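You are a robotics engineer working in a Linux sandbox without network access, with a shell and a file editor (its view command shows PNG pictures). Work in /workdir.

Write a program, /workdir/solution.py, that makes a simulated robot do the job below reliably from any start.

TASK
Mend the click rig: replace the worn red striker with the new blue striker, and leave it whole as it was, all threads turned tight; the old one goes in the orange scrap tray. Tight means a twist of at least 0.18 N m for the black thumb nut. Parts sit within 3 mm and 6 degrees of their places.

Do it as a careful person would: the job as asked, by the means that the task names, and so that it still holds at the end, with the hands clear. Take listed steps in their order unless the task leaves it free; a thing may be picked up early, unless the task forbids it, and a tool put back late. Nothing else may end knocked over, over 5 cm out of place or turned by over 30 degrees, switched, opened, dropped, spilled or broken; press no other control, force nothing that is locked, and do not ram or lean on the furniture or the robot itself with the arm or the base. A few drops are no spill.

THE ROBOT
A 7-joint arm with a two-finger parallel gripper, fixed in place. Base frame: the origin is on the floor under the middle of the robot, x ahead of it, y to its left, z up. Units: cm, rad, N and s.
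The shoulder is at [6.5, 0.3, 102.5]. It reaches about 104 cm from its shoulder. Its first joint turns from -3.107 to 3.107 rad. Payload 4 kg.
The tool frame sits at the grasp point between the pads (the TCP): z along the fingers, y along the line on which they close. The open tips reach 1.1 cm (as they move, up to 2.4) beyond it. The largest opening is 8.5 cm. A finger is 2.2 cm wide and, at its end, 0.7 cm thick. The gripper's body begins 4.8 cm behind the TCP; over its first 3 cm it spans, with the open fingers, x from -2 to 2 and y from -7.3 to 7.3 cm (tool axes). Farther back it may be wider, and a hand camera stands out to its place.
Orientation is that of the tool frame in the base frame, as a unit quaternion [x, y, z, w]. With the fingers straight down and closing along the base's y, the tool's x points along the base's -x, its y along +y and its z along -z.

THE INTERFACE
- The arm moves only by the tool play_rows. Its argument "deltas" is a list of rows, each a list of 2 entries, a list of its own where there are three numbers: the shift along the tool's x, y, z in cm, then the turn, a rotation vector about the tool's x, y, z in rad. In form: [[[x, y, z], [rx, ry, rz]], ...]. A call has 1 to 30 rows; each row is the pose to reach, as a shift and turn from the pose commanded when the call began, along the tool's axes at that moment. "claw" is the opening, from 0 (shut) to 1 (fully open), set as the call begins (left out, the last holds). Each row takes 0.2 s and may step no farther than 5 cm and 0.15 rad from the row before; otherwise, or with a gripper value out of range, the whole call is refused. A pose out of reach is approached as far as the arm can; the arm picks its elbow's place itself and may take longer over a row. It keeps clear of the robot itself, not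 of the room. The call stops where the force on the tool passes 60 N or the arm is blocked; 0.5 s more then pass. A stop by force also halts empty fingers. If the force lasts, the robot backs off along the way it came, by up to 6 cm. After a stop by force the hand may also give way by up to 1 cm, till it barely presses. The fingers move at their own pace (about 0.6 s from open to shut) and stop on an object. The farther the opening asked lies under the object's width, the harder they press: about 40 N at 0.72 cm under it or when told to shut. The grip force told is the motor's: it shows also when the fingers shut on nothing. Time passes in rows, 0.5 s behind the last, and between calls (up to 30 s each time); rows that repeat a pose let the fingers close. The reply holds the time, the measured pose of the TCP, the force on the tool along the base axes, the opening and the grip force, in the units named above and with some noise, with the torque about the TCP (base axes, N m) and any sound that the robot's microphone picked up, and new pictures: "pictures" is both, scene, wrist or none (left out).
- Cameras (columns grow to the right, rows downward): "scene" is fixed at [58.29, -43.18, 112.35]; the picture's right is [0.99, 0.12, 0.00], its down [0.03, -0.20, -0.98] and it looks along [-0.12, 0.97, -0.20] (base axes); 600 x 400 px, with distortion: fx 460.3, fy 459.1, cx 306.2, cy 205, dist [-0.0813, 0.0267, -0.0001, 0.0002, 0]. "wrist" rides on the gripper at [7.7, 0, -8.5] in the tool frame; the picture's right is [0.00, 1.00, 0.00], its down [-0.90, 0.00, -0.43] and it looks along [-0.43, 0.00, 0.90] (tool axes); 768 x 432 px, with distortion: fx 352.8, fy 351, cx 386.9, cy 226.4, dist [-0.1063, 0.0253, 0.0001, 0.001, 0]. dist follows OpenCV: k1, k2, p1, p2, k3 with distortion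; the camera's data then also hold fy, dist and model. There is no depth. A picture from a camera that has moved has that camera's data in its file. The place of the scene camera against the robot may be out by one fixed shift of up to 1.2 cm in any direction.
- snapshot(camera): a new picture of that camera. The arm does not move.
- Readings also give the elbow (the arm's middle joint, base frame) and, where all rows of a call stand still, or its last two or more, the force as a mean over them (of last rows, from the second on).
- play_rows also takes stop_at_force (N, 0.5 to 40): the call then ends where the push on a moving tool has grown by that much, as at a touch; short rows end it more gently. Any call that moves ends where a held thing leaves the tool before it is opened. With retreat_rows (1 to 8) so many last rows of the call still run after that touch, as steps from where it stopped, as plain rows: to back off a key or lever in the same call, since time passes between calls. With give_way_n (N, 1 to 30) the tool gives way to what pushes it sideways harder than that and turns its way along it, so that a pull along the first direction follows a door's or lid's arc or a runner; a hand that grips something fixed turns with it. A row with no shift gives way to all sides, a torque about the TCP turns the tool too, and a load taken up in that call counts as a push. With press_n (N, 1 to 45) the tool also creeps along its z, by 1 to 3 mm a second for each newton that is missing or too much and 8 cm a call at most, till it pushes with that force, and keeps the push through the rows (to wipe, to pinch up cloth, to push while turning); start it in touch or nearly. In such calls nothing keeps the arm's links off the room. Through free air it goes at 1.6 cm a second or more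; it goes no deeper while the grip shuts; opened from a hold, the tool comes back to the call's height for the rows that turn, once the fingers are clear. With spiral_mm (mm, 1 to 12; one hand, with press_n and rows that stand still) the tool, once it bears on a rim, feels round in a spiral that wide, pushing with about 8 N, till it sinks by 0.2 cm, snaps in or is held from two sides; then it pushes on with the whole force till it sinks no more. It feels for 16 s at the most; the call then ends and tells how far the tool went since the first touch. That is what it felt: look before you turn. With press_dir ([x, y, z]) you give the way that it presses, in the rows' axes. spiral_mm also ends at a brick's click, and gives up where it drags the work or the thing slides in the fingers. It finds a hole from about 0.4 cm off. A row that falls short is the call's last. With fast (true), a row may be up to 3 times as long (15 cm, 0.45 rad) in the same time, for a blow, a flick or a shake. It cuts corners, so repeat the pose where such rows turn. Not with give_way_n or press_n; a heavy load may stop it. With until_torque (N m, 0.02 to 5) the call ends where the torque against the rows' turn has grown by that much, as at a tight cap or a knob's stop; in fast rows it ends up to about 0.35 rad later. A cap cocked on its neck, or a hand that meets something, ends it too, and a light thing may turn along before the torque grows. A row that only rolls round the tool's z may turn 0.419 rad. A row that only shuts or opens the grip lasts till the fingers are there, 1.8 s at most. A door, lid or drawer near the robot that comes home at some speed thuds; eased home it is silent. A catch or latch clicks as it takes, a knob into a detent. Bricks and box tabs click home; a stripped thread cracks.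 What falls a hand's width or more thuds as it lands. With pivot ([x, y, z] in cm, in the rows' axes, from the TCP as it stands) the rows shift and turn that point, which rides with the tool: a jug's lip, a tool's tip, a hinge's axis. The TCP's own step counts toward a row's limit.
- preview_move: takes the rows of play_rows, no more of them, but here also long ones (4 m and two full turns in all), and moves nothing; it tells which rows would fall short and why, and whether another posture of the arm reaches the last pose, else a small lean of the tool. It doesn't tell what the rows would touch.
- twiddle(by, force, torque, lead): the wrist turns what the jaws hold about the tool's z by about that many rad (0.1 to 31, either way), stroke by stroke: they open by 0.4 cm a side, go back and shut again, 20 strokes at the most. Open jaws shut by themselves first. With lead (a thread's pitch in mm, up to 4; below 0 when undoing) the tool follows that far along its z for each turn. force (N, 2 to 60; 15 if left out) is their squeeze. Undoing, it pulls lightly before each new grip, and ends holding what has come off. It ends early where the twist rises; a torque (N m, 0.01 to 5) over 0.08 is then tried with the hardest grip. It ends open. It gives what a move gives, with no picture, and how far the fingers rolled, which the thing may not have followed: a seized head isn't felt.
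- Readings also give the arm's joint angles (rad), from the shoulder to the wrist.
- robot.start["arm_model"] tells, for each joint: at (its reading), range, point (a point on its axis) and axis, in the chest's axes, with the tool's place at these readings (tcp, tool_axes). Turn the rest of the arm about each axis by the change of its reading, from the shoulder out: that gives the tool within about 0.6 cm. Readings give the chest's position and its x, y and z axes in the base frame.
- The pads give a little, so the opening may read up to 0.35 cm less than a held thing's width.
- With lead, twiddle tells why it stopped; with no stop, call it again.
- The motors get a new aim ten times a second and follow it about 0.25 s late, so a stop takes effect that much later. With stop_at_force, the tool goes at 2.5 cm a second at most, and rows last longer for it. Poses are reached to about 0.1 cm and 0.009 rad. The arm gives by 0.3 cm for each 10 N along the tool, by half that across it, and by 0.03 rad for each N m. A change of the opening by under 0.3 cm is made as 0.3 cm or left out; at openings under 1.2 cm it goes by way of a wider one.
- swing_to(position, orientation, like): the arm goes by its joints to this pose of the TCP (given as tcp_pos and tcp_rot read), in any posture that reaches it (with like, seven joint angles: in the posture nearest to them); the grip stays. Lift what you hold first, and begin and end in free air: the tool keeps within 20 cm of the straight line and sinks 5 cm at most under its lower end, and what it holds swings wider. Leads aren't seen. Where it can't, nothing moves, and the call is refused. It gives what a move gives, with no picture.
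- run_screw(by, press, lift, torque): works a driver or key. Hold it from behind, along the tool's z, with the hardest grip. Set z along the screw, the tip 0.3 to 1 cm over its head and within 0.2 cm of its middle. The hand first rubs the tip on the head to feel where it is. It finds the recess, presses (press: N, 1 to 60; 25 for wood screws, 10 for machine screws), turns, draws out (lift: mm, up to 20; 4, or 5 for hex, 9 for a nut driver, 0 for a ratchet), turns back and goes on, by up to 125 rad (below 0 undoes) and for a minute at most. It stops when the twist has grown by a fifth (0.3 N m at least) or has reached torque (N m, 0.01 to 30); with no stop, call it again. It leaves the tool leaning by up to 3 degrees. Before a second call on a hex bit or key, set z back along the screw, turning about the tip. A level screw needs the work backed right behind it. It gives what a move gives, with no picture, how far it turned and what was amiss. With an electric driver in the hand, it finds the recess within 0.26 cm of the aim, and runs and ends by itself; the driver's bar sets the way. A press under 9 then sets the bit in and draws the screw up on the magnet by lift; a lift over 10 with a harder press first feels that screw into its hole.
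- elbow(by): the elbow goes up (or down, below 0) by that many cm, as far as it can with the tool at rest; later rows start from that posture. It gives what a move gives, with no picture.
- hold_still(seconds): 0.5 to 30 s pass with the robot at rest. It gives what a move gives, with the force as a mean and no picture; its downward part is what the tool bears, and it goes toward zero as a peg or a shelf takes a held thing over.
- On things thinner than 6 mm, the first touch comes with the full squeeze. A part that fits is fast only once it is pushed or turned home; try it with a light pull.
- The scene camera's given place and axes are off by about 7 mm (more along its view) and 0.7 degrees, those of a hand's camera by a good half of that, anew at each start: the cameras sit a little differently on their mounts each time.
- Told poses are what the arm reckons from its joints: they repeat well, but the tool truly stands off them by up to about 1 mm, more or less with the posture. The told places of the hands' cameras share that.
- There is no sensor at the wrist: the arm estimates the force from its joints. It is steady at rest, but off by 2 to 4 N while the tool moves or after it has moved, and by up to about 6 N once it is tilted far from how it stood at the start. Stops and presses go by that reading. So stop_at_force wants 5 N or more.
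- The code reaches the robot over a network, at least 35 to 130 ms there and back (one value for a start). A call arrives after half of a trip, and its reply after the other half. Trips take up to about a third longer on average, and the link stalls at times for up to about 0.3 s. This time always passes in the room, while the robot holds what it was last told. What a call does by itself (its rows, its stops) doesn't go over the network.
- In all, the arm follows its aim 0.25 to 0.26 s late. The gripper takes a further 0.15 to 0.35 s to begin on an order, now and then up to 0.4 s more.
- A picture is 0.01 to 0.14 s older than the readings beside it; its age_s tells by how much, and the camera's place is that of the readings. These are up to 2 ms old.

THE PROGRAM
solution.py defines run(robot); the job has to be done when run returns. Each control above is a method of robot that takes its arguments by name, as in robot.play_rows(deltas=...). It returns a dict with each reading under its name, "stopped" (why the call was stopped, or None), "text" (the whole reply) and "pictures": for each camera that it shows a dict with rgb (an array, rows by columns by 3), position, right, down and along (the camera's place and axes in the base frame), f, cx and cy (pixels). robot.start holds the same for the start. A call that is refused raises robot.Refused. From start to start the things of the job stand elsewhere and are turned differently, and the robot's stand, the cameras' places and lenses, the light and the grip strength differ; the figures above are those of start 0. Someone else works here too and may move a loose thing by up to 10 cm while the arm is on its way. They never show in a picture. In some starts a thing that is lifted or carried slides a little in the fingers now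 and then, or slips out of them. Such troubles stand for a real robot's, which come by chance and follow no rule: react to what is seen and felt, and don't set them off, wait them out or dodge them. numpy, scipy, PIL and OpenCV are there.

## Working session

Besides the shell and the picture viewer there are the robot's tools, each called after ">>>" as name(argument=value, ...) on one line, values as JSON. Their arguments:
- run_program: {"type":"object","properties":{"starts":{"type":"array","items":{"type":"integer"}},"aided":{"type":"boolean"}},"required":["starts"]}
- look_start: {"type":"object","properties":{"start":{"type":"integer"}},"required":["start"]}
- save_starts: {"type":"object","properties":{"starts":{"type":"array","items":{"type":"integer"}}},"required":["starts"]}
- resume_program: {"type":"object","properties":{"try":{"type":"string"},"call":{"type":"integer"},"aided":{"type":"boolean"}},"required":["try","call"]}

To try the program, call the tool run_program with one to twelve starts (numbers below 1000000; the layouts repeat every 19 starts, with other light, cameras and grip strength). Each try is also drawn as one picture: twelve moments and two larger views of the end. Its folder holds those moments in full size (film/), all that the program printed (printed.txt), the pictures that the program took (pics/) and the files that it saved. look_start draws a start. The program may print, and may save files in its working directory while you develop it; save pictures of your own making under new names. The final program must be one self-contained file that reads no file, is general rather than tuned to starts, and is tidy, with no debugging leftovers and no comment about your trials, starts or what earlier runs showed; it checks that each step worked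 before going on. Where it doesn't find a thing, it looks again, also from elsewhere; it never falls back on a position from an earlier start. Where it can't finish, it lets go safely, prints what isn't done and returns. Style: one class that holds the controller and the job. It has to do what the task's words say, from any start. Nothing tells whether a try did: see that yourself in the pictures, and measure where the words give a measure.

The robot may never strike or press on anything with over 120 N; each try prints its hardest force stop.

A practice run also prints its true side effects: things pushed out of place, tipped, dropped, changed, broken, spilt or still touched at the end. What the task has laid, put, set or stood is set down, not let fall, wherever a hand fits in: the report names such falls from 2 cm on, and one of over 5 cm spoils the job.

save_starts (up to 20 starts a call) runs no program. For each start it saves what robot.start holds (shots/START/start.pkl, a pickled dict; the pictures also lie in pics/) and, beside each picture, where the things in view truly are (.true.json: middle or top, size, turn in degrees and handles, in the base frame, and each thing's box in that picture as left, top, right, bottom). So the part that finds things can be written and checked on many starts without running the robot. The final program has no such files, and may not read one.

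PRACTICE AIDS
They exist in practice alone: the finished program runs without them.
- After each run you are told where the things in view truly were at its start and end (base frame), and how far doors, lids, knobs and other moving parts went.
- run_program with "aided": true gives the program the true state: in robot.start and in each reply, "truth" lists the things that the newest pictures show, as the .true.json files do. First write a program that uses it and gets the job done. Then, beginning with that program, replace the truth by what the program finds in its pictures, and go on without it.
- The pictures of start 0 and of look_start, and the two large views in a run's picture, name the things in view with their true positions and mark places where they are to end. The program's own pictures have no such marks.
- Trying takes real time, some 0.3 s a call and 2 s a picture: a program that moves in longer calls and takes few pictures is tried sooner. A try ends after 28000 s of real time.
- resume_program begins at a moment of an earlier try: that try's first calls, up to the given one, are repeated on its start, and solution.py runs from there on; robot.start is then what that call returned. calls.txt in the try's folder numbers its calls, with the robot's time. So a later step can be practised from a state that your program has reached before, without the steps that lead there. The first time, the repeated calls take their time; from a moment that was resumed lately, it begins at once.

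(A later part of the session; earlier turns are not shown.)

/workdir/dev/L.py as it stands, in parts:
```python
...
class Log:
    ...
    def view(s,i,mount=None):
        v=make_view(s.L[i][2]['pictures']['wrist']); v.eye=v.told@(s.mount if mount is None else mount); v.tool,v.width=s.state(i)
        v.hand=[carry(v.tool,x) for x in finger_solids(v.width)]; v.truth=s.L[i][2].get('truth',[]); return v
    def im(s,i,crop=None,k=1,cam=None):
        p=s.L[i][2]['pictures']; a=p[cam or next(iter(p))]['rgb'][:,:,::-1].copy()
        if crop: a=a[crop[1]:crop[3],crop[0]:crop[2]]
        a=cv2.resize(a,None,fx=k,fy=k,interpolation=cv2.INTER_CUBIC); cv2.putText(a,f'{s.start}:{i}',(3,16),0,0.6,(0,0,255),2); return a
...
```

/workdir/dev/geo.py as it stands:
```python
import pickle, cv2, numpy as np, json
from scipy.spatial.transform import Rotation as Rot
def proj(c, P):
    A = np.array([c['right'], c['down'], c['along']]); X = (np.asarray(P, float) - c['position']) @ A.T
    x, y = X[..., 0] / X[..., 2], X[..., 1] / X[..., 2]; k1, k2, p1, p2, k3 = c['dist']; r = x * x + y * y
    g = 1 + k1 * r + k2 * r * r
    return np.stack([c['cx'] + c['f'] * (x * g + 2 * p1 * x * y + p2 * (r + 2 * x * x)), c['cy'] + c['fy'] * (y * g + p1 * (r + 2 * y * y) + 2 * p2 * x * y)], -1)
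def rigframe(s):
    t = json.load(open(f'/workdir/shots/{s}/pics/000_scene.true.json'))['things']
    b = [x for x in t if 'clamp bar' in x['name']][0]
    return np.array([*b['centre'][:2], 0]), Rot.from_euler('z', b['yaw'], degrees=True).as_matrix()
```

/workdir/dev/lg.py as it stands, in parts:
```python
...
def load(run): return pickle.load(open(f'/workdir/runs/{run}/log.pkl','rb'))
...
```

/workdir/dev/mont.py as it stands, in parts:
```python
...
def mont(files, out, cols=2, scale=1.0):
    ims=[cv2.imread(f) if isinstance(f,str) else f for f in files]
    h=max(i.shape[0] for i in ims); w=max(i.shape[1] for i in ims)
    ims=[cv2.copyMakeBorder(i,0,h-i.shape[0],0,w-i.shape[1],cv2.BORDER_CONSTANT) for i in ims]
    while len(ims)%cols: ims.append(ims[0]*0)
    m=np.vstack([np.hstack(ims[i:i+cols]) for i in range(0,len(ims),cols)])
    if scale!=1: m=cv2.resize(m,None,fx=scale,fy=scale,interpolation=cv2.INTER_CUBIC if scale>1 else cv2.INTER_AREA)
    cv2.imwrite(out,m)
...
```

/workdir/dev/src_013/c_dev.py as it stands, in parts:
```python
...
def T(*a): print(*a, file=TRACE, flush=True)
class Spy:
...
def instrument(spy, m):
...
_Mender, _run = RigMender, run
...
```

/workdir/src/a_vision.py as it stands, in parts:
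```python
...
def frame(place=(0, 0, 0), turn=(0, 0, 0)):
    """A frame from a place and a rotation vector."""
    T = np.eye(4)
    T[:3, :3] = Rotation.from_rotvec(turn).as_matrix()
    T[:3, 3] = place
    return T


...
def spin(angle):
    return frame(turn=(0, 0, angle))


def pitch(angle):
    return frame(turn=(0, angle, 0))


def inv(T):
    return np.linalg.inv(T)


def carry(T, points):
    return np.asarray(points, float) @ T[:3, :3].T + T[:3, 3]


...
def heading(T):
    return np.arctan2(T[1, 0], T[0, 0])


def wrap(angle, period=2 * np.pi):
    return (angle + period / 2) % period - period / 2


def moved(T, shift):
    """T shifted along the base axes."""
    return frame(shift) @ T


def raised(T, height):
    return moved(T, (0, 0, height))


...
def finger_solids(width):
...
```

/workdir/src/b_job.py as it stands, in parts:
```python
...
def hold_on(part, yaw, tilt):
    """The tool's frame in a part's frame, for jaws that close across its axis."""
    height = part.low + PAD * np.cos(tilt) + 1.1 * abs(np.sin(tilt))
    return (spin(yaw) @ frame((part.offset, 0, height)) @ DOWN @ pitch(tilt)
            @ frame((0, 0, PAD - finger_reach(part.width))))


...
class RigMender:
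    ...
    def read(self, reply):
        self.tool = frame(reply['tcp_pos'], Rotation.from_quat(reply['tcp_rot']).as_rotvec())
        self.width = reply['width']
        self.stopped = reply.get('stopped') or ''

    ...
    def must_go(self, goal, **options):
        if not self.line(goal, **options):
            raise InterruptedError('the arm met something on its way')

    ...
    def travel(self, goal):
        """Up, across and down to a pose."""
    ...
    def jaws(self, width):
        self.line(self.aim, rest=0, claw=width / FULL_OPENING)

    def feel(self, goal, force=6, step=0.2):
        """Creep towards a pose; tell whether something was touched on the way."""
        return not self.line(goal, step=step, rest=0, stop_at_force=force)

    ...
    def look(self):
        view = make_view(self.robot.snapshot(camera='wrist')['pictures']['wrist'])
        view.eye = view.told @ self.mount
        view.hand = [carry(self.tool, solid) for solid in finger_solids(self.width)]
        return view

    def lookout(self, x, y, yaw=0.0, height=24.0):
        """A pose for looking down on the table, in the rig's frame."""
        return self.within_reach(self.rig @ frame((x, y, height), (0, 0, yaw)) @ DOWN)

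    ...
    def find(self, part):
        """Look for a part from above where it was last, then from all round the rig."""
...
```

View /workdir/v/a.png

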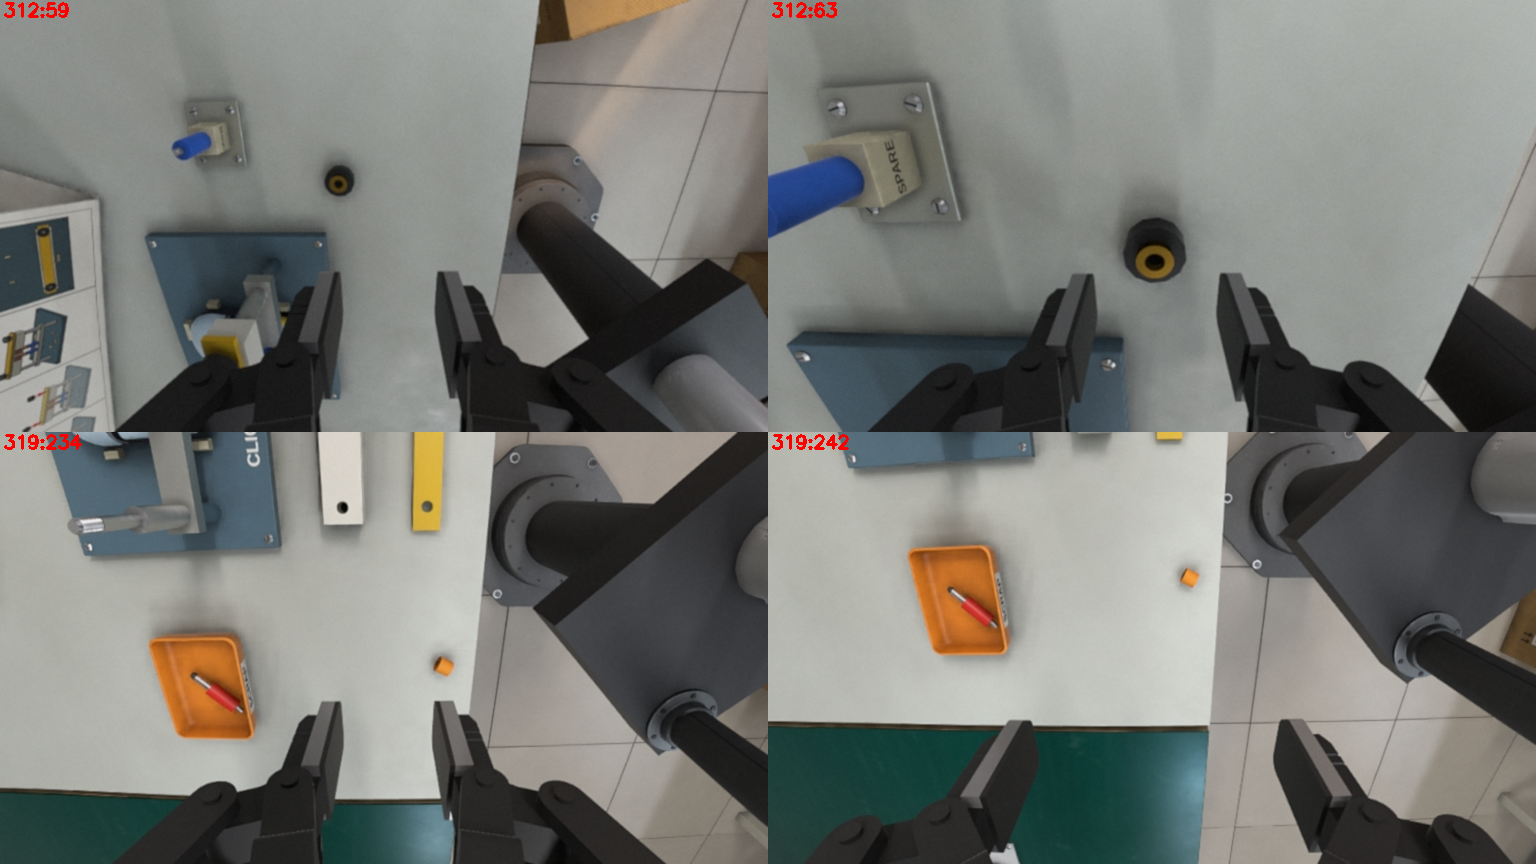

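```bash
cd /workdir && cp -r src dev/src_014 && cat > dev/res.py <<'EOF'
"""usage: res.py RUN STEP body.py -> builds solution.py that runs body(m, spy) from RUN's state at STEP"""
import sys,pickle,numpy as np
run,step=sys.argv[1],int(sys.argv[2])
call,blob=pickle.load(open(f'/workdir/runs/{run}/states.pkl','rb'))[step]
v=pickle.loads(blob); ls=lambda a: None if a is None else np.array(a).tolist()
arm={k:ls(x) for k,x in v['arm'].items() if not isinstance(x,str)}
parts={p.name:dict(pose='home' if p.pose is not None and p.pose is p.home else ls(p.pose),home=ls(p.home),socket=ls(p.socket),spot=p.spot,foot=p.foot) for p in v['parts']}
src=''.join(open(f'/workdir/src/{f}').read() for f in ('a_vision.py','b_job.py','c_dev.py'))
src+=f'''
ARM={arm!r}; STATE={dict(rig=ls(v['rig']),mount=ls(v['mount']),aim=ls(v['aim']),tool=ls(v['tool']))!r}; PARTS={parts!r}; WIDTH={v['width']}
{open(sys.argv[3]).read()}
def run(robot):
    robot.start['arm_model']=ARM
    if 'tcp_pos' not in robot.start or 'chest axes' not in robot.start: robot.start.update(robot.hold_still(seconds=0.5))
    spy=Spy(robot); m=spy.m=_Mender(spy); instrument(spy,m)
    for k,x in STATE.items(): setattr(m,k,np.array(x))
    for p in m.parts:
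        d=PARTS[p.name]; arr=lambda a: None if a is None else np.array(a)
        p.home,p.socket,p.foot=arr(d['home']),arr(d['socket']),d['foot']; p.spot=d['spot'] or p.spot
        p.pose=p.home if d['pose']=='home' else arr(d['pose'])
    try: body(m,spy)
    except Exception: T(traceback.format_exc())
    pickle.dump((spy.log,(m.rig,m.mount)),open('log.pkl','wb')); pickle.dump(spy.states, open('states.pkl', 'wb'))
'''
open('/workdir/solution.py','w').write(src); print('resume at call',call)
EOF
cat > dev/x2.py <<'EOF'
def body(m,spy):
    def tr(word):
        for t in spy.truth:
            if word in t['name']: T('   TRUE',t['name'],carry(inv(m.rig),t['centre']),'yaw',t['yaw'],'tilt',t.get('tilt'))
    def shots(x,y,word,list_=((2,0,24,0),(9,-5,29,0),(2,8,29,0),(0,0,8,0),(0,0,8,1.0))):
        m.jaws(5)
        for dx,dy,h,yaw in list_:
            try: m.travel(m.lookout(x+dx,y+dy,yaw,h)); m.look()
            except InterruptedError as e: T('!!!',e)
        tr(word)
    def low(goal,pts,opening):
        z=min(carry(goal@m.grip,pts)[:,2].min(), min(carry(goal,s)[:,2].min() for s in finger_solids(opening)[::2]))
        return raised(goal,m.rig[2,3]-z)
    def put(part,tool,spot,opening,up=0.05):
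        pts=np.concatenate([s for s,_ in part.shape]); mid=carry(tool@m.grip,pts.mean(0))
        goal=low(moved(tool,carry(m.rig,(*spot,0))-mid),pts,m.width)
        m.travel(raised(goal,2)); m.feel(raised(goal,-0.6),5); m.must_go(raised(m.aim,up)); m.held=None
        m.jaws(opening); m.look(); m.must_go(m.aim@frame((0,0,-3.5)),step=0.5); m.must_go(raised(m.aim,3))
    def take(part,goal,width):
        m.jaws(width+1.8); m.travel(raised(goal,4)); m.look(); m.must_go(goal,step=0.4,rest=2,stop_at_force=12)
        m.jaws(part.squeeze); part.width=width; m.grip=inv(m.tool)@part.pose; m.held=part; m.look(); m.must_go(raised(m.aim,1),step=0.3)
    roll=lambda a: frame(turn=(a,0,0))
    b=m.block; m.find(b); b.low=1.5
    take(b,b.pose@hold_on(b,0,0),3.2)
    put(b,m.aim@roll(1.0),(0,-12.5),4.0,0.4); shots(0,-12,'block')
    t=[t for t in spy.truth if 'block' in t['name']][0]
    st=frame((t['centre'][0],t['centre'][1],m.rig[2,3]),(0,0,heading(m.rig)+wrap(np.radians(t['yaw'])-heading(m.rig),np.pi)))
    b.pose=st@frame((0,1.3,1.6))@roll(np.pi/2); b.low=2.1
    take(b,st@hold_on(b,0,0),2.6)
    put(b,m.aim@roll(1.0),(0,-12.5),3.4,0.4); shots(0,-12,'block')
    n=m.nuts[0]; m.find(n); n.low=0.25
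    take(n,frame(n.pose[:3,3],(0,0,heading(m.rig)))@hold_on(n,0,0.9),2.8)
    put(n,spin(-0.5)@m.aim@pitch(-np.pi/2),(-24,-11),4.4); shots(-24,-11,'nut')
    s=m.spare; m.find(s)
    take(s,frame(s.pose[:3,3],(0,0,heading(m.rig)+np.pi/2))@hold_on(s,0,0.9),1.6); m.must_go(raised(m.aim,3))
    put(s,spin(-1.2)@m.aim@pitch(-np.pi/2),(20,-8),3.4); shots(20,-8,'new blue')
EOF
python3 dev/res.py 014_start313 6 dev/x2.py
```

```text
resume at call 133
```

>>> resume_program(try="014_start313", call=133, aided=true)

```text
start 313: the program ran to its end; ended at 633 s after 13 calls; force stops 0; side effects: rig coils is still touched; picture: runs/015_start313/film.png
truly, at the start (base frame, cm): new blue striker middle [71.8, 17.3, 79.0], turned -45.0 degrees; blue striker middle [54.5, 28.9, 82.4], turned -45.0 degrees; orange buffer middle [52.3, 31.2, 85.5], turned -45.0 degrees; orange buffer middle [54.5, 28.9, 85.5], turned -45.0 degrees; white coil block middle [53.4, 30.1, 87.7], turned -45.0 degrees; yellow clamp bar middle [53.4, 30.1, 89.3], turned -45.0 degrees; black thumb nut middle [47.2, 36.3, 90.4], turned -45.0 degrees; black thumb nut middle [59.6, 23.8, 90.4], turned -45.0 degrees; worn red striker middle [52.3, 31.2, 82.4], turned -45.0 degrees; orange scrap tray top [37.8, 51.3, 75.4], turned -45.0 degrees
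truly, at the end (base frame, cm): new blue striker middle [71.8, 17.3, 79.0], turned -45.0 degrees; blue striker middle [54.5, 28.9, 82.4], turned -45.0 degrees; orange buffer middle [52.3, 31.2, 85.5], turned -45.0 degrees; orange buffer middle [54.5, 28.9, 85.5], turned -45.0 degrees; white coil block middle [43.8, 20.4, 96.0], turned -45.0 degrees; yellow clamp bar middle [40.4, 17.0, 75.3], turned -45.0 degrees; black thumb nut middle [58.0, 9.2, 75.8], turned 131.0 degrees; worn red striker middle [52.3, 31.2, 82.4], turned -45.0 degrees; orange scrap tray top [37.8, 51.3, 75.4], turned -45.0 degrees; left mouse button middle [55.9, 30.0, 78.9], turned to -0.0 degrees (shut 0.0, open 1.0); right mouse button middle [53.3, 32.5, 78.9], turned to -0.0 degrees (shut 0.0, open 1.0); yellow thumb button middle [57.8, 30.1, 78.4], slid to -0.0 (shut 0.0, open 0.1); frosted light guide middle [57.2, 33.9, 79.0], turned -45.0 degrees; finished mouse middle [56.5, 33.1, 78.1], turned -45.0 degrees; white palm cover middle [59.2, 35.9, 78.6], turned -45.0 degrees; orange scrap tray middle [37.8, 51.3, 76.2], turned -45.0 degrees
truly, parts that move: left mouse button turns from 0 (shut) to 1 (open) degrees: -0 at the start, -0 to -0 on the way, -0 at the end; yellow speed button slides from 0 (shut) to 1 (open) mm: -0 at the start, -0 to -0 on the way, -0 at the end; right mouse button turns from 0 (shut) to 1 (open) degrees: -0 at the start, -0 to -0 on the way, -0 at the end; yellow thumb button slides from 0 (shut) to 1 (open) mm: -0 at the start, -0 to -0 on the way, -0 at the end; scroll wheel turns from 0 (shut) to 360 (open) degrees: -0 at the start, -0 to -0 on the way, -0 at the end
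```

```bash
cd /workdir; cut -c1-220 runs/015_start313/trace.txt
```

```text
--- find coil block
[1] swing t=618.2 [  1.95 -11.46  24.04] y0.1 w=5.03 Fz=2.3  
[2] hold_ t=619.2 [  1.95 -11.44  24.  ] y0.1 w=5.03 Fz=2.1 seconds=0.50 
[3] snap wrist
      fit m1.00 n164
    match coil block [  0.06 -11.4    0.  ] y0.1 err [ 0.11 -0.04 -0.06] tilt 0
[4] play_ t=620.3 [  1.95 -11.44  24.01] y0.1 w=5.03 Fz=2.2 claw=0.59 
[5] swing t=621.2 [  2.03 -11.39  22.63] y0.1 w=5.03 Fz=2.4  
[6] play_ t=623.5 [  2.08 -11.39   7.78] y0.1 w=5.03 Fz=1.4  
[7] snap wrist
[8] play_ t=626.5 [  2.04 -11.39   3.84] y0.1 w=5.03 Fz=1.1 stop_at_force=12.00 
[9] play_ t=628.2 [  2.03 -11.4    3.85] y0.1 w=3.18 Fz=1.3 claw=0.00 
[10] snap wrist
[11] play_ t=630.0 [  2.07 -11.41   4.86] y0.1 w=3.18 Fz=-0.2  
[12] play_ t=632.0 [  2.07 -11.39  23.56] y0.1 w=3.18 Fz=-3.3  
[13] swing t=633.0 [  1.99 -13.63  23.53] y0.1 w=3.18 Fz=-0.7  
Traceback (most recent call last):
  File "solution.py", line 1254, in run
    try: body(m,spy)
         ~~~~^^^^^^^
  File "solution.py", line 1232, in body
    put(b,m.aim@roll(1.0),(0,-12.5),4.0,0.4); shots(0,-12,'block')
    ~~~^^^^^^^^^^^^^^^^^^^^^^^^^^^^^^^^^^^^^
  File "solution.py", line 1224, in put
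    m.travel(raised(goal,2)); m.feel(raised(goal,-0.6),5); m.must_go(raised(m.aim,up)); m.held=None
    ~~~~~~~~^^^^^^^^^^^^^^^^
  File "solution.py", line 581, in travel
    raise InterruptedError('the arm has no way to a pose')
InterruptedError: the arm has no way to a pose
```

```bash
cd /workdir && cat > dev/t1.py <<'EOF'
exec(open('/workdir/dev/L.py').read())
a=Log('014_start312'); b=Log('014_start319'); c=Log('014_start313')
s=c.L[0][2]['pictures']['scene']['rgb'][190:330,260:420,::-1]
mont([cv2.resize(s,None,fx=4,fy=4,interpolation=cv2.INTER_CUBIC)[:420,:560],a.im(63,(330,195,470,300),4),b.im(234,(410,208,480,260),8)],'/workdir/v/a.png',3)
v=a.view(63); print(v.rgb[262,372], v.rgb[250,386], v.rgb[232,386])
EOF
python3 dev/t1.py
```

```text
[119.77  88.86  29.84] [114.05  85.04  27.26] [26.14 25.34 26.49]
```

View /workdir/v/a.png

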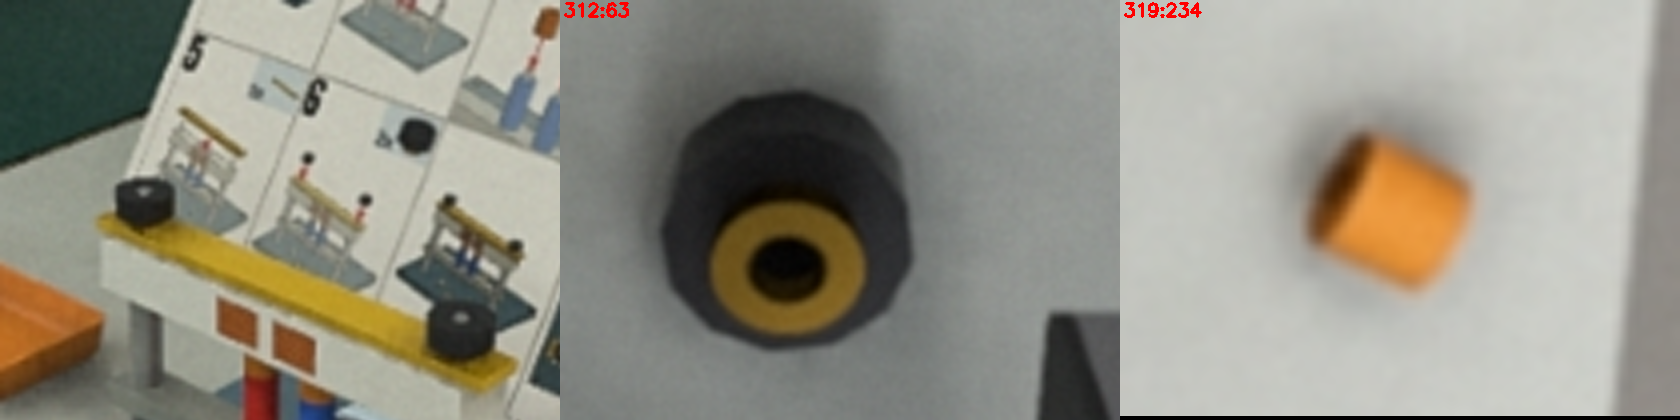

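```bash
cd /workdir && wc -l src/*.py && cat src/a_vision.py
```

```text
  369 src/a_vision.py
  760 src/b_job.py
   76 src/c_dev.py
 1205 total
"""Mend the click rig: strip it down, swap the red striker for the spare, and build it up again.

Units are cm, rad, N and s. Poses are 4 x 4 frames in the robot's base frame. The rig's frame
lies on the table under the middle of the clamp bar, x along the bar, y towards the plate's back.
"""
from itertools import combinations, islice, product
from types import SimpleNamespace

import cv2
import numpy as np
from scipy.optimize import least_squares
from scipy.spatial.transform import Rotation


# ---------------------------------------------------------------- frames

def frame(place=(0, 0, 0), turn=(0, 0, 0)):
    """A frame from a place and a rotation vector."""
    T = np.eye(4)
    T[:3, :3] = Rotation.from_rotvec(turn).as_matrix()
    T[:3, 3] = place
    return T


def nudge(six):
    return frame(six[:3], six[3:6])


def spin(angle):
    return frame(turn=(0, 0, angle))


def pitch(angle):
    return frame(turn=(0, angle, 0))


def inv(T):
    return np.linalg.inv(T)


def carry(T, points):
    return np.asarray(points, float) @ T[:3, :3].T + T[:3, 3]


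def rotvec(T):
    return Rotation.from_matrix(T[:3, :3]).as_rotvec()


def heading(T):
    return np.arctan2(T[1, 0], T[0, 0])


def wrap(angle, period=2 * np.pi):
    return (angle + period / 2) % period - period / 2


def moved(T, shift):
    """T shifted along the base axes."""
    return frame(shift) @ T


def raised(T, height):
    return moved(T, (0, 0, height))


def apart(A, B):
    return np.linalg.norm(A[:3, 3] - B[:3, 3])


DOWN = frame(turn=(np.pi, 0, 0))


# ---------------------------------------------------------------- shapes
# A shape lists convex point sets with their colours, the foremost first.
# None marks a piece that only hides others; a 'hole' hides nothing.

def box(x, y, z):
    return np.array(list(product(x, y, z)), float)


def drum(radius, z, x=0.0):
    turn = np.linspace(0, 2 * np.pi, 40, endpoint=False)
    return np.array([(x + radius * np.cos(t), radius * np.sin(t), h) for h in z for t in turn])


def placed(T, shape):
    return [(carry(T, solid), colour) for solid, colour in shape]


def striker_shape(colour):
    return [(drum(0.3, (5.7, 6.6)), None), (drum(0.77, (2.2, 5.7)), colour), (drum(0.3, (0, 2.2)), None)]


def holes(height):
    return [(drum(0.47, [height], x), 'hole') for x in (-STUD_X, STUD_X)]


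STUD_X, STRIKER_X = 8.8, 1.6
STRIKER_Z, BUFFER_Z, BLOCK_Z, BAR_Z, NUT_Z, RIG_TOP = 4.1, 9.8, 11.4, 14.0, 14.6, 16.2
BAR_TOP, SPARE_Z, TRAY_FLOOR = 14.6, 0.7, 0.4

NUT = [(drum(0.413, [1.58]), 'hole'), (drum(1.355, (0.45, 1.58)), 'black')]
BAR = holes(0.6) + [(box((-10.76, 10.76), (-1.18, 1.18), (0, 0.6)), 'yellow')]
BLOCK = holes(2.6) + [(box((-10.08, 10.08), (-1.575, 1.575), [2.6]), 'white'),
                      (box((-10.1, 10.1), (-1.6, 1.6), (0, 2.6)), None)]
BUFFER = [(drum(0.35, [1.4]), 'hole'), (drum(0.79, (-0.04, 1.4)), 'orange')]
TRAY = [(box((-5.86, 5.86), (-4.37, 4.37), (0, 2.42)), 'orange')]
RIG = (placed(frame((-STUD_X, 0, NUT_Z)), NUT[1:]) + placed(frame((STUD_X, 0, NUT_Z)), NUT[1:])
       + placed(frame((0, 0, BAR_Z)), BAR[2:]) + placed(frame((0, 0, BLOCK_Z)), BLOCK[3:])
       + [(box((-10.2, 10.2), (-1.3, 1.3), (1, BLOCK_Z)), None), (box((-12, 12), (-5.5, 13.5), (0, 1)), 'slate')])


def finger_reach(width):
    """How far the finger tips stand beyond the TCP at this opening."""
    return 2.4 + 5.7 * (np.sqrt(1 - (width / 11.4 - 0.104) ** 2) - 0.9946)


def finger_solids(width):
    tip, solids = finger_reach(width), []
    for side in (-1, 1):
        y = side * (width / 2 + np.array([0, 0.8, 1.5, 2.7]))
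        solids.append(np.r_[box((-1.15, 1.15), y[:2], [tip]), box((-1.15, 1.15), y[[0, 2]], (tip - 1.2, tip - 4))])
        solids.append(np.r_[box((-1.5, 1.5), y[[0, 3]], [tip - 3.7]), box((-2, 2), (y[0], side * 7.3), [-4.8])])
    return solids


# ---------------------------------------------------------------- pictures

def balanced(rgb):
    """The picture scaled so that its lighter greys, mostly the table, come out neutral and equally bright."""
    pixels = rgb[::4, ::4].reshape(-1, 3)
    greys = pixels[np.ptp(pixels, axis=1) <= 0.25 * pixels.max(1)]
    if len(greys) < 50:
        return rgb
    level = greys.sum(1)
    low, high = np.percentile(level, (55, 85))
    return rgb * (170 / np.maximum(greys[(level >= low) & (level <= high)].mean(0), 20))


def make_view(picture):
    eye = np.eye(4)
    axes = np.array([picture['right'], picture['down'], picture['along']], float).T
    eye[:3, :3] = Rotation.from_matrix(axes).as_matrix()
    eye[:3, 3] = picture['position']
    lens = np.array([[picture['f'], 0, picture['cx']], [0, picture.get('fy', picture['f']), picture['cy']], [0, 0, 1]])
    rgb = balanced(cv2.GaussianBlur(picture['rgb'].astype(np.float32), (0, 0), 0.6))
    return SimpleNamespace(rgb=rgb, told=eye, eye=eye, lens=lens, hand=[],
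                           dist=np.array(picture.get('dist', np.zeros(5)), float))


def project(view, points, eye=None):
    eye = view.eye if eye is None else eye
    local = (np.asarray(points, float) - eye[:3, 3]) @ eye[:3, :3]
    depth = np.maximum(local[..., 2], 0.5)
    x, y = local[..., 0] / depth, local[..., 1] / depth
    k1, k2, p1, p2, k3 = view.dist
    r = np.minimum(x * x + y * y, 2.5)
    gain = 1 + r * (k1 + r * (k2 + r * k3))
    u = x * gain + 2 * p1 * x * y + p2 * (r + 2 * x * x)
    v = y * gain + 2 * p2 * x * y + p1 * (r + 2 * y * y)
    return np.stack([u * view.lens[0, 0] + view.lens[0, 2], v * view.lens[1, 1] + view.lens[1, 2]], -1)


def on_level(view, pixels, z):
    """Where the rays of these pixels meet the level plane at height z."""
    flat = cv2.undistortPoints(np.asarray(pixels, float).reshape(-1, 1, 2), view.lens, view.dist)[:, 0]
    rays = np.c_[flat, np.ones(len(flat))] @ view.eye[:3, :3].T
    return view.eye[:3, 3] + rays * ((z - view.eye[2, 3]) / np.minimum(rays[:, 2], -1e-3))[:, None]


def sample(image, pixels):
    grid = pixels.reshape(len(pixels), -1, 2).astype(np.float32)
    values = cv2.remap(image, grid[..., 0], grid[..., 1], cv2.INTER_LINEAR, borderMode=cv2.BORDER_REPLICATE)
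    return values.reshape(pixels.shape[:-1] + image.shape[2:])


def ramp(value, low, high):
    return np.clip((value - low) / (high - low), 0, 1)


def likeness(rgb, colour):
    """How well balanced pixels fit a colour's name, from 0 to 1."""
    r, g, b = rgb[..., 0], rgb[..., 1], rgb[..., 2]
    top = np.maximum(np.maximum(r, g), b) + 6
    warm, hue = ramp((r - b) / top, 0.4, 0.58), (g - b) / np.maximum(r - b, 1)
    if colour == 'yellow':
        return warm * ramp(hue, 0.56, 0.66)
    if colour == 'orange':
        return warm * ramp(hue, 0.13, 0.22) * ramp(hue, 0.62, 0.53)
    if colour == 'red':
        return warm * ramp(hue, 0.2, 0.1)
    if colour == 'blue':
        return ramp((b - r) / top, 0.4, 0.55) * ramp((b - g) / top, 0.28, 0.4)
    if colour == 'slate':
        return ramp((b - r) / top, 0.1, 0.22) * ramp((b - g) / top, 0.36, 0.27) * ramp(top, 190, 160)
    return ramp(top, 110, 80) * ramp((top - np.minimum(np.minimum(r, g), b)) / top, 0.5, 0.35)


def covered(view, solids, margin=3):
    """Mask of the pixels behind these convex solids (base frame)."""
    mask = np.zeros(view.rgb.shape[:2], np.uint8)
    for solid in solids:
        ends = np.linspace(0, 1, 5)[:, None, None, None]
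        dense = (solid[:, None] * ends + solid[None] * (1 - ends)).reshape(-1, 3) if len(solid) < 20 else solid
        pixels = np.clip(project(view, dense), -3000, 3000).astype(np.int32)
        cv2.fillConvexPoly(mask, cv2.convexHull(pixels), 1)
    return cv2.dilate(mask, np.ones((2 * margin + 1,) * 2, np.uint8)) > 0


def patches(mask, least, most=40):
    """The pixels (column, row) of each connected patch of a mask, the largest first."""
    count, labels, stats, _ = cv2.connectedComponentsWithStats(mask.astype(np.uint8))
    order = [k for k in 1 + np.argsort(-stats[1:, 4]) if stats[k, 4] >= least]
    return [np.argwhere(labels == k)[:, ::-1] for k in order[:most]]


def colour_patches(view, colour, least=20):
    return patches((likeness(view.rgb, colour) > 0.5) & ~covered(view, view.hand), least)


def span(points):
    """Middle, heading and length of a longish cloud of points on a level."""
    middle = points.mean(0)
    axis = np.linalg.svd(points[:, :2] - middle[:2], full_matrices=False)[2][0]
    along = (points[:, :2] - middle[:2]) @ axis
    middle[:2] += axis * (along.max() + along.min()) / 2
    return middle, np.arctan2(axis[1], axis[0]), np.ptp(along)


def outline(view, pose, solid, hidden, spacing=4.0):
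    """Visible points on a convex solid's outline (in its own frame), and their outward normals."""
    local = carry(inv(view.eye) @ pose, solid)
    flat = view.lens[0, 0] * local[:, :2] / np.maximum(local[:, 2:], 0.5)
    ring = cv2.convexHull(flat.astype(np.float32), returnPoints=False)[:, 0]
    ring = np.r_[ring, ring[0]]
    run = np.r_[0, np.cumsum(np.linalg.norm(np.diff(flat[ring], axis=0), axis=1))]
    at = np.linspace(0, run[-1], int(np.clip(run[-1] / spacing, 16, 240)), endpoint=False)
    points, ahead = (np.stack([np.interp(a, run, solid[ring, k]) for k in range(3)], 1) for a in (at, at + 0.2))
    pixels = project(view, carry(pose, points))
    along = project(view, carry(pose, ahead)) - pixels
    normals = along[:, ::-1] * (1, -1) / np.maximum(np.linalg.norm(along, axis=1), 1e-9)[:, None]
    keep = np.all((pixels > 3) & (pixels < np.array(hidden.shape[::-1]) - 4), axis=1)
    keep[keep] = ~hidden[pixels[keep, 1].astype(int), pixels[keep, 0].astype(int)]
    return points[keep], normals[keep]


def outlines(view, pose, shape, blockers=()):
    """Points, normals and colour of each visible outline of a shape."""
    hidden, found = covered(view, list(view.hand) + list(blockers)), []
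    for solid, colour in shape:
        if colour:
            found.append((*outline(view, pose, solid, hidden), colour))
        if colour != 'hole':
            hidden = hidden | covered(view, [carry(pose, solid)])
    return [entry for entry in found if len(entry[0])]


def edge_strength(inner, outer, colour):
    """How strongly two colours, from either side of an outline, speak for a thing's edge."""
    if colour == 'hole':
        return ramp((outer - inner).mean(-1), 0, 40)
    step = ramp(np.linalg.norm(outer - inner, axis=-1), 3, 40)
    if colour == 'white':
        return step * ramp((inner - outer).mean(-1), -12, 4)
    return step * likeness(inner, colour) * (1 - 0.9 * likeness(outer, colour))


def find_edges(view, pixels, normals, colour, reach):
    """Offsets along the normals to the thing's edge, finer than a pixel, and their weights."""
    t = np.arange(-reach - 2.5, reach + 2.6, 0.5)
    line = pixels[:, None] + t[None, :, None] * normals[:, None]
    side = normals[:, None, ::-1] * (1, -1)
    colours = (sample(view.rgb, line - side) + sample(view.rgb, line) + sample(view.rgb, line + side)) / 3
    strength = edge_strength(colours[:, :-10], colours[:, 10:], colour)
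    slope = np.linalg.norm(colours[:, 7:-3] - colours[:, 3:-7], axis=-1)
    best = np.argmax(strength * np.sqrt(slope) * (1 - 0.3 * np.abs(t[5:-5]) / reach), axis=1)
    rows = np.arange(len(pixels))
    window = colours[rows[:, None], best[:, None] + np.arange(11)]
    step = window[:, -1] - window[:, 0]
    share = np.einsum('ntc,nc->nt', window - window[:, :1], step) / np.maximum((step ** 2).sum(1), 1)[:, None]
    return t[best + 10] - 0.5 * (np.clip(share, -0.2, 1.2).sum(1) - 0.5), strength[rows, best]


def fit(views, pose, shape, freedom, blockers=(), mount_freedom=(0,) * 6, reaches=(8, 4, 2.5)):
    """Refine a thing's pose on its outlines in the views.

    freedom: how far the pose may be out (three shifts, three turns, in its own frame).
    mount_freedom: the same for the camera on its mount, which is then fitted too.
    reaches: how many pixels to either side an edge is sought, round by round.
    """
    sigma = np.r_[freedom, mount_freedom].astype(float)
    free, x, eyes = sigma > 0, np.zeros(12), [view.eye for view in views]
    views = [SimpleNamespace(**vars(view)) for view in views]

    def misfit(values):
        y = np.zeros(12)
        y[free] = values
        at, fix = pose @ nudge(y), nudge(y[6:])
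        return np.concatenate([((project(views[k], carry(at, points), eyes[k] @ fix) - goal) * normals).sum(1)
                               for k, points, normals, goal, _ in marks])

    for reach in reaches:
        at, marks = pose @ nudge(x), []
        for k, view in enumerate(views):
            view.eye = eyes[k] @ nudge(x[6:])
            for points, normals, colour in outlines(view, at, shape, blockers):
                pixels = project(view, carry(at, points))
                offset, weight = find_edges(view, pixels, normals, colour, reach)
                if colour == 'hole':
                    weight[weight > 0.2] *= 3
                marks.append((k, points, normals, pixels + offset[:, None] * normals, weight))
        if not marks:
            return SimpleNamespace(pose=pose, mount=np.eye(4), match=0.0, count=0, sought=0)
        weight, scale = np.concatenate([mark[4] for mark in marks]), reach / 4
        for _ in range(4):
            trust = np.sqrt(weight / (1 + (misfit(x[free]) / scale) ** 2))
            x[free] = least_squares(lambda v: np.r_[trust * misfit(v), v / sigma[free]], x[free],
                                    x_scale=sigma[free], method='lm', max_nfev=40).x
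    good = (np.abs(misfit(x[free])) < 1.2) & (weight > 0.2)
    return SimpleNamespace(pose=pose @ nudge(x), mount=nudge(x[6:]),
                           match=good.mean(), count=good.sum(), sought=len(good))


def spot_rig(view):
    """The rig's rough pose from one picture: the yellow bar's length gives its distance, the plate its back."""
    best, eye = None, view.eye[:3, 3]
    for patch in colour_patches(view, 'yellow', 60)[:5]:
        middle, yaw, length = span(on_level(view, patch, eye[2] - 1))
        middle = eye + (middle - eye) * 22 / length
        if np.hypot(*middle[:2]) > 130:
            continue
        for turn in (yaw, yaw + np.pi):
            guess = frame(middle - (0, 0, BAR_TOP), (0, 0, turn))
            found = fit([view], guess, RIG, (4, 4, 4, 0, 0, 0.15), reaches=(24, 12, 6, 3))
            if found.match > 0.62 and found.count > 60 and (best is None or found.match > best.match):
                best = found
    return best


def dark_spots(view, level):
    """Places on a level where the picture shows a small dark spot, such as a hole."""
    grey = view.rgb.mean(-1)
    size = int(1.8 * view.lens[0, 0] / (view.eye[2, 3] - level)) | 1
    around = cv2.morphologyEx(grey, cv2.MORPH_CLOSE, np.ones((size, size), np.uint8))
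    mask = (around > 140) & (grey < 0.68 * around) & ~covered(view, view.hand)
    spots = [on_level(view, patch, level) for patch in patches(mask, 12, 150)]
    return [spot.mean(0) for spot in spots if 0.4 < span(spot)[2] < 1.5]


def hole_pairs(view, level, distance):
    """Pairs of holes on a level, that far apart and with a light surface between them."""
    for first, second in combinations(dark_spots(view, level), 2):
        if abs(np.linalg.norm(first - second) - distance) < 0.7:
            between = sample(view.rgb, project(view, np.linspace(first, second, 30)[2:-2]))
            if np.mean(between.min(-1) > 135) > 0.75:
                yield np.array([first, second])


def is_bare(view, points, blockers):
    """Whether these points of the table are mostly in sight and all of one plain grey."""
    pixels = np.rint(project(view, points)).astype(int)
    hidden = covered(view, list(view.hand) + list(blockers))
    pixels = pixels[np.all((pixels >= 0) & (pixels < hidden.shape[::-1]), axis=1)]
    pixels = pixels[~hidden[pixels[:, 1], pixels[:, 0]]]
    if len(pixels) < len(points) / 3:
        return False
    colours = view.rgb[pixels[:, 1], pixels[:, 0]]
    plain = (np.ptp(colours, axis=1) < 35) & (colours.mean(1) > 0.6 * np.median(colours))
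    return np.median(colours) > 100 and plain.mean() > 0.985
```

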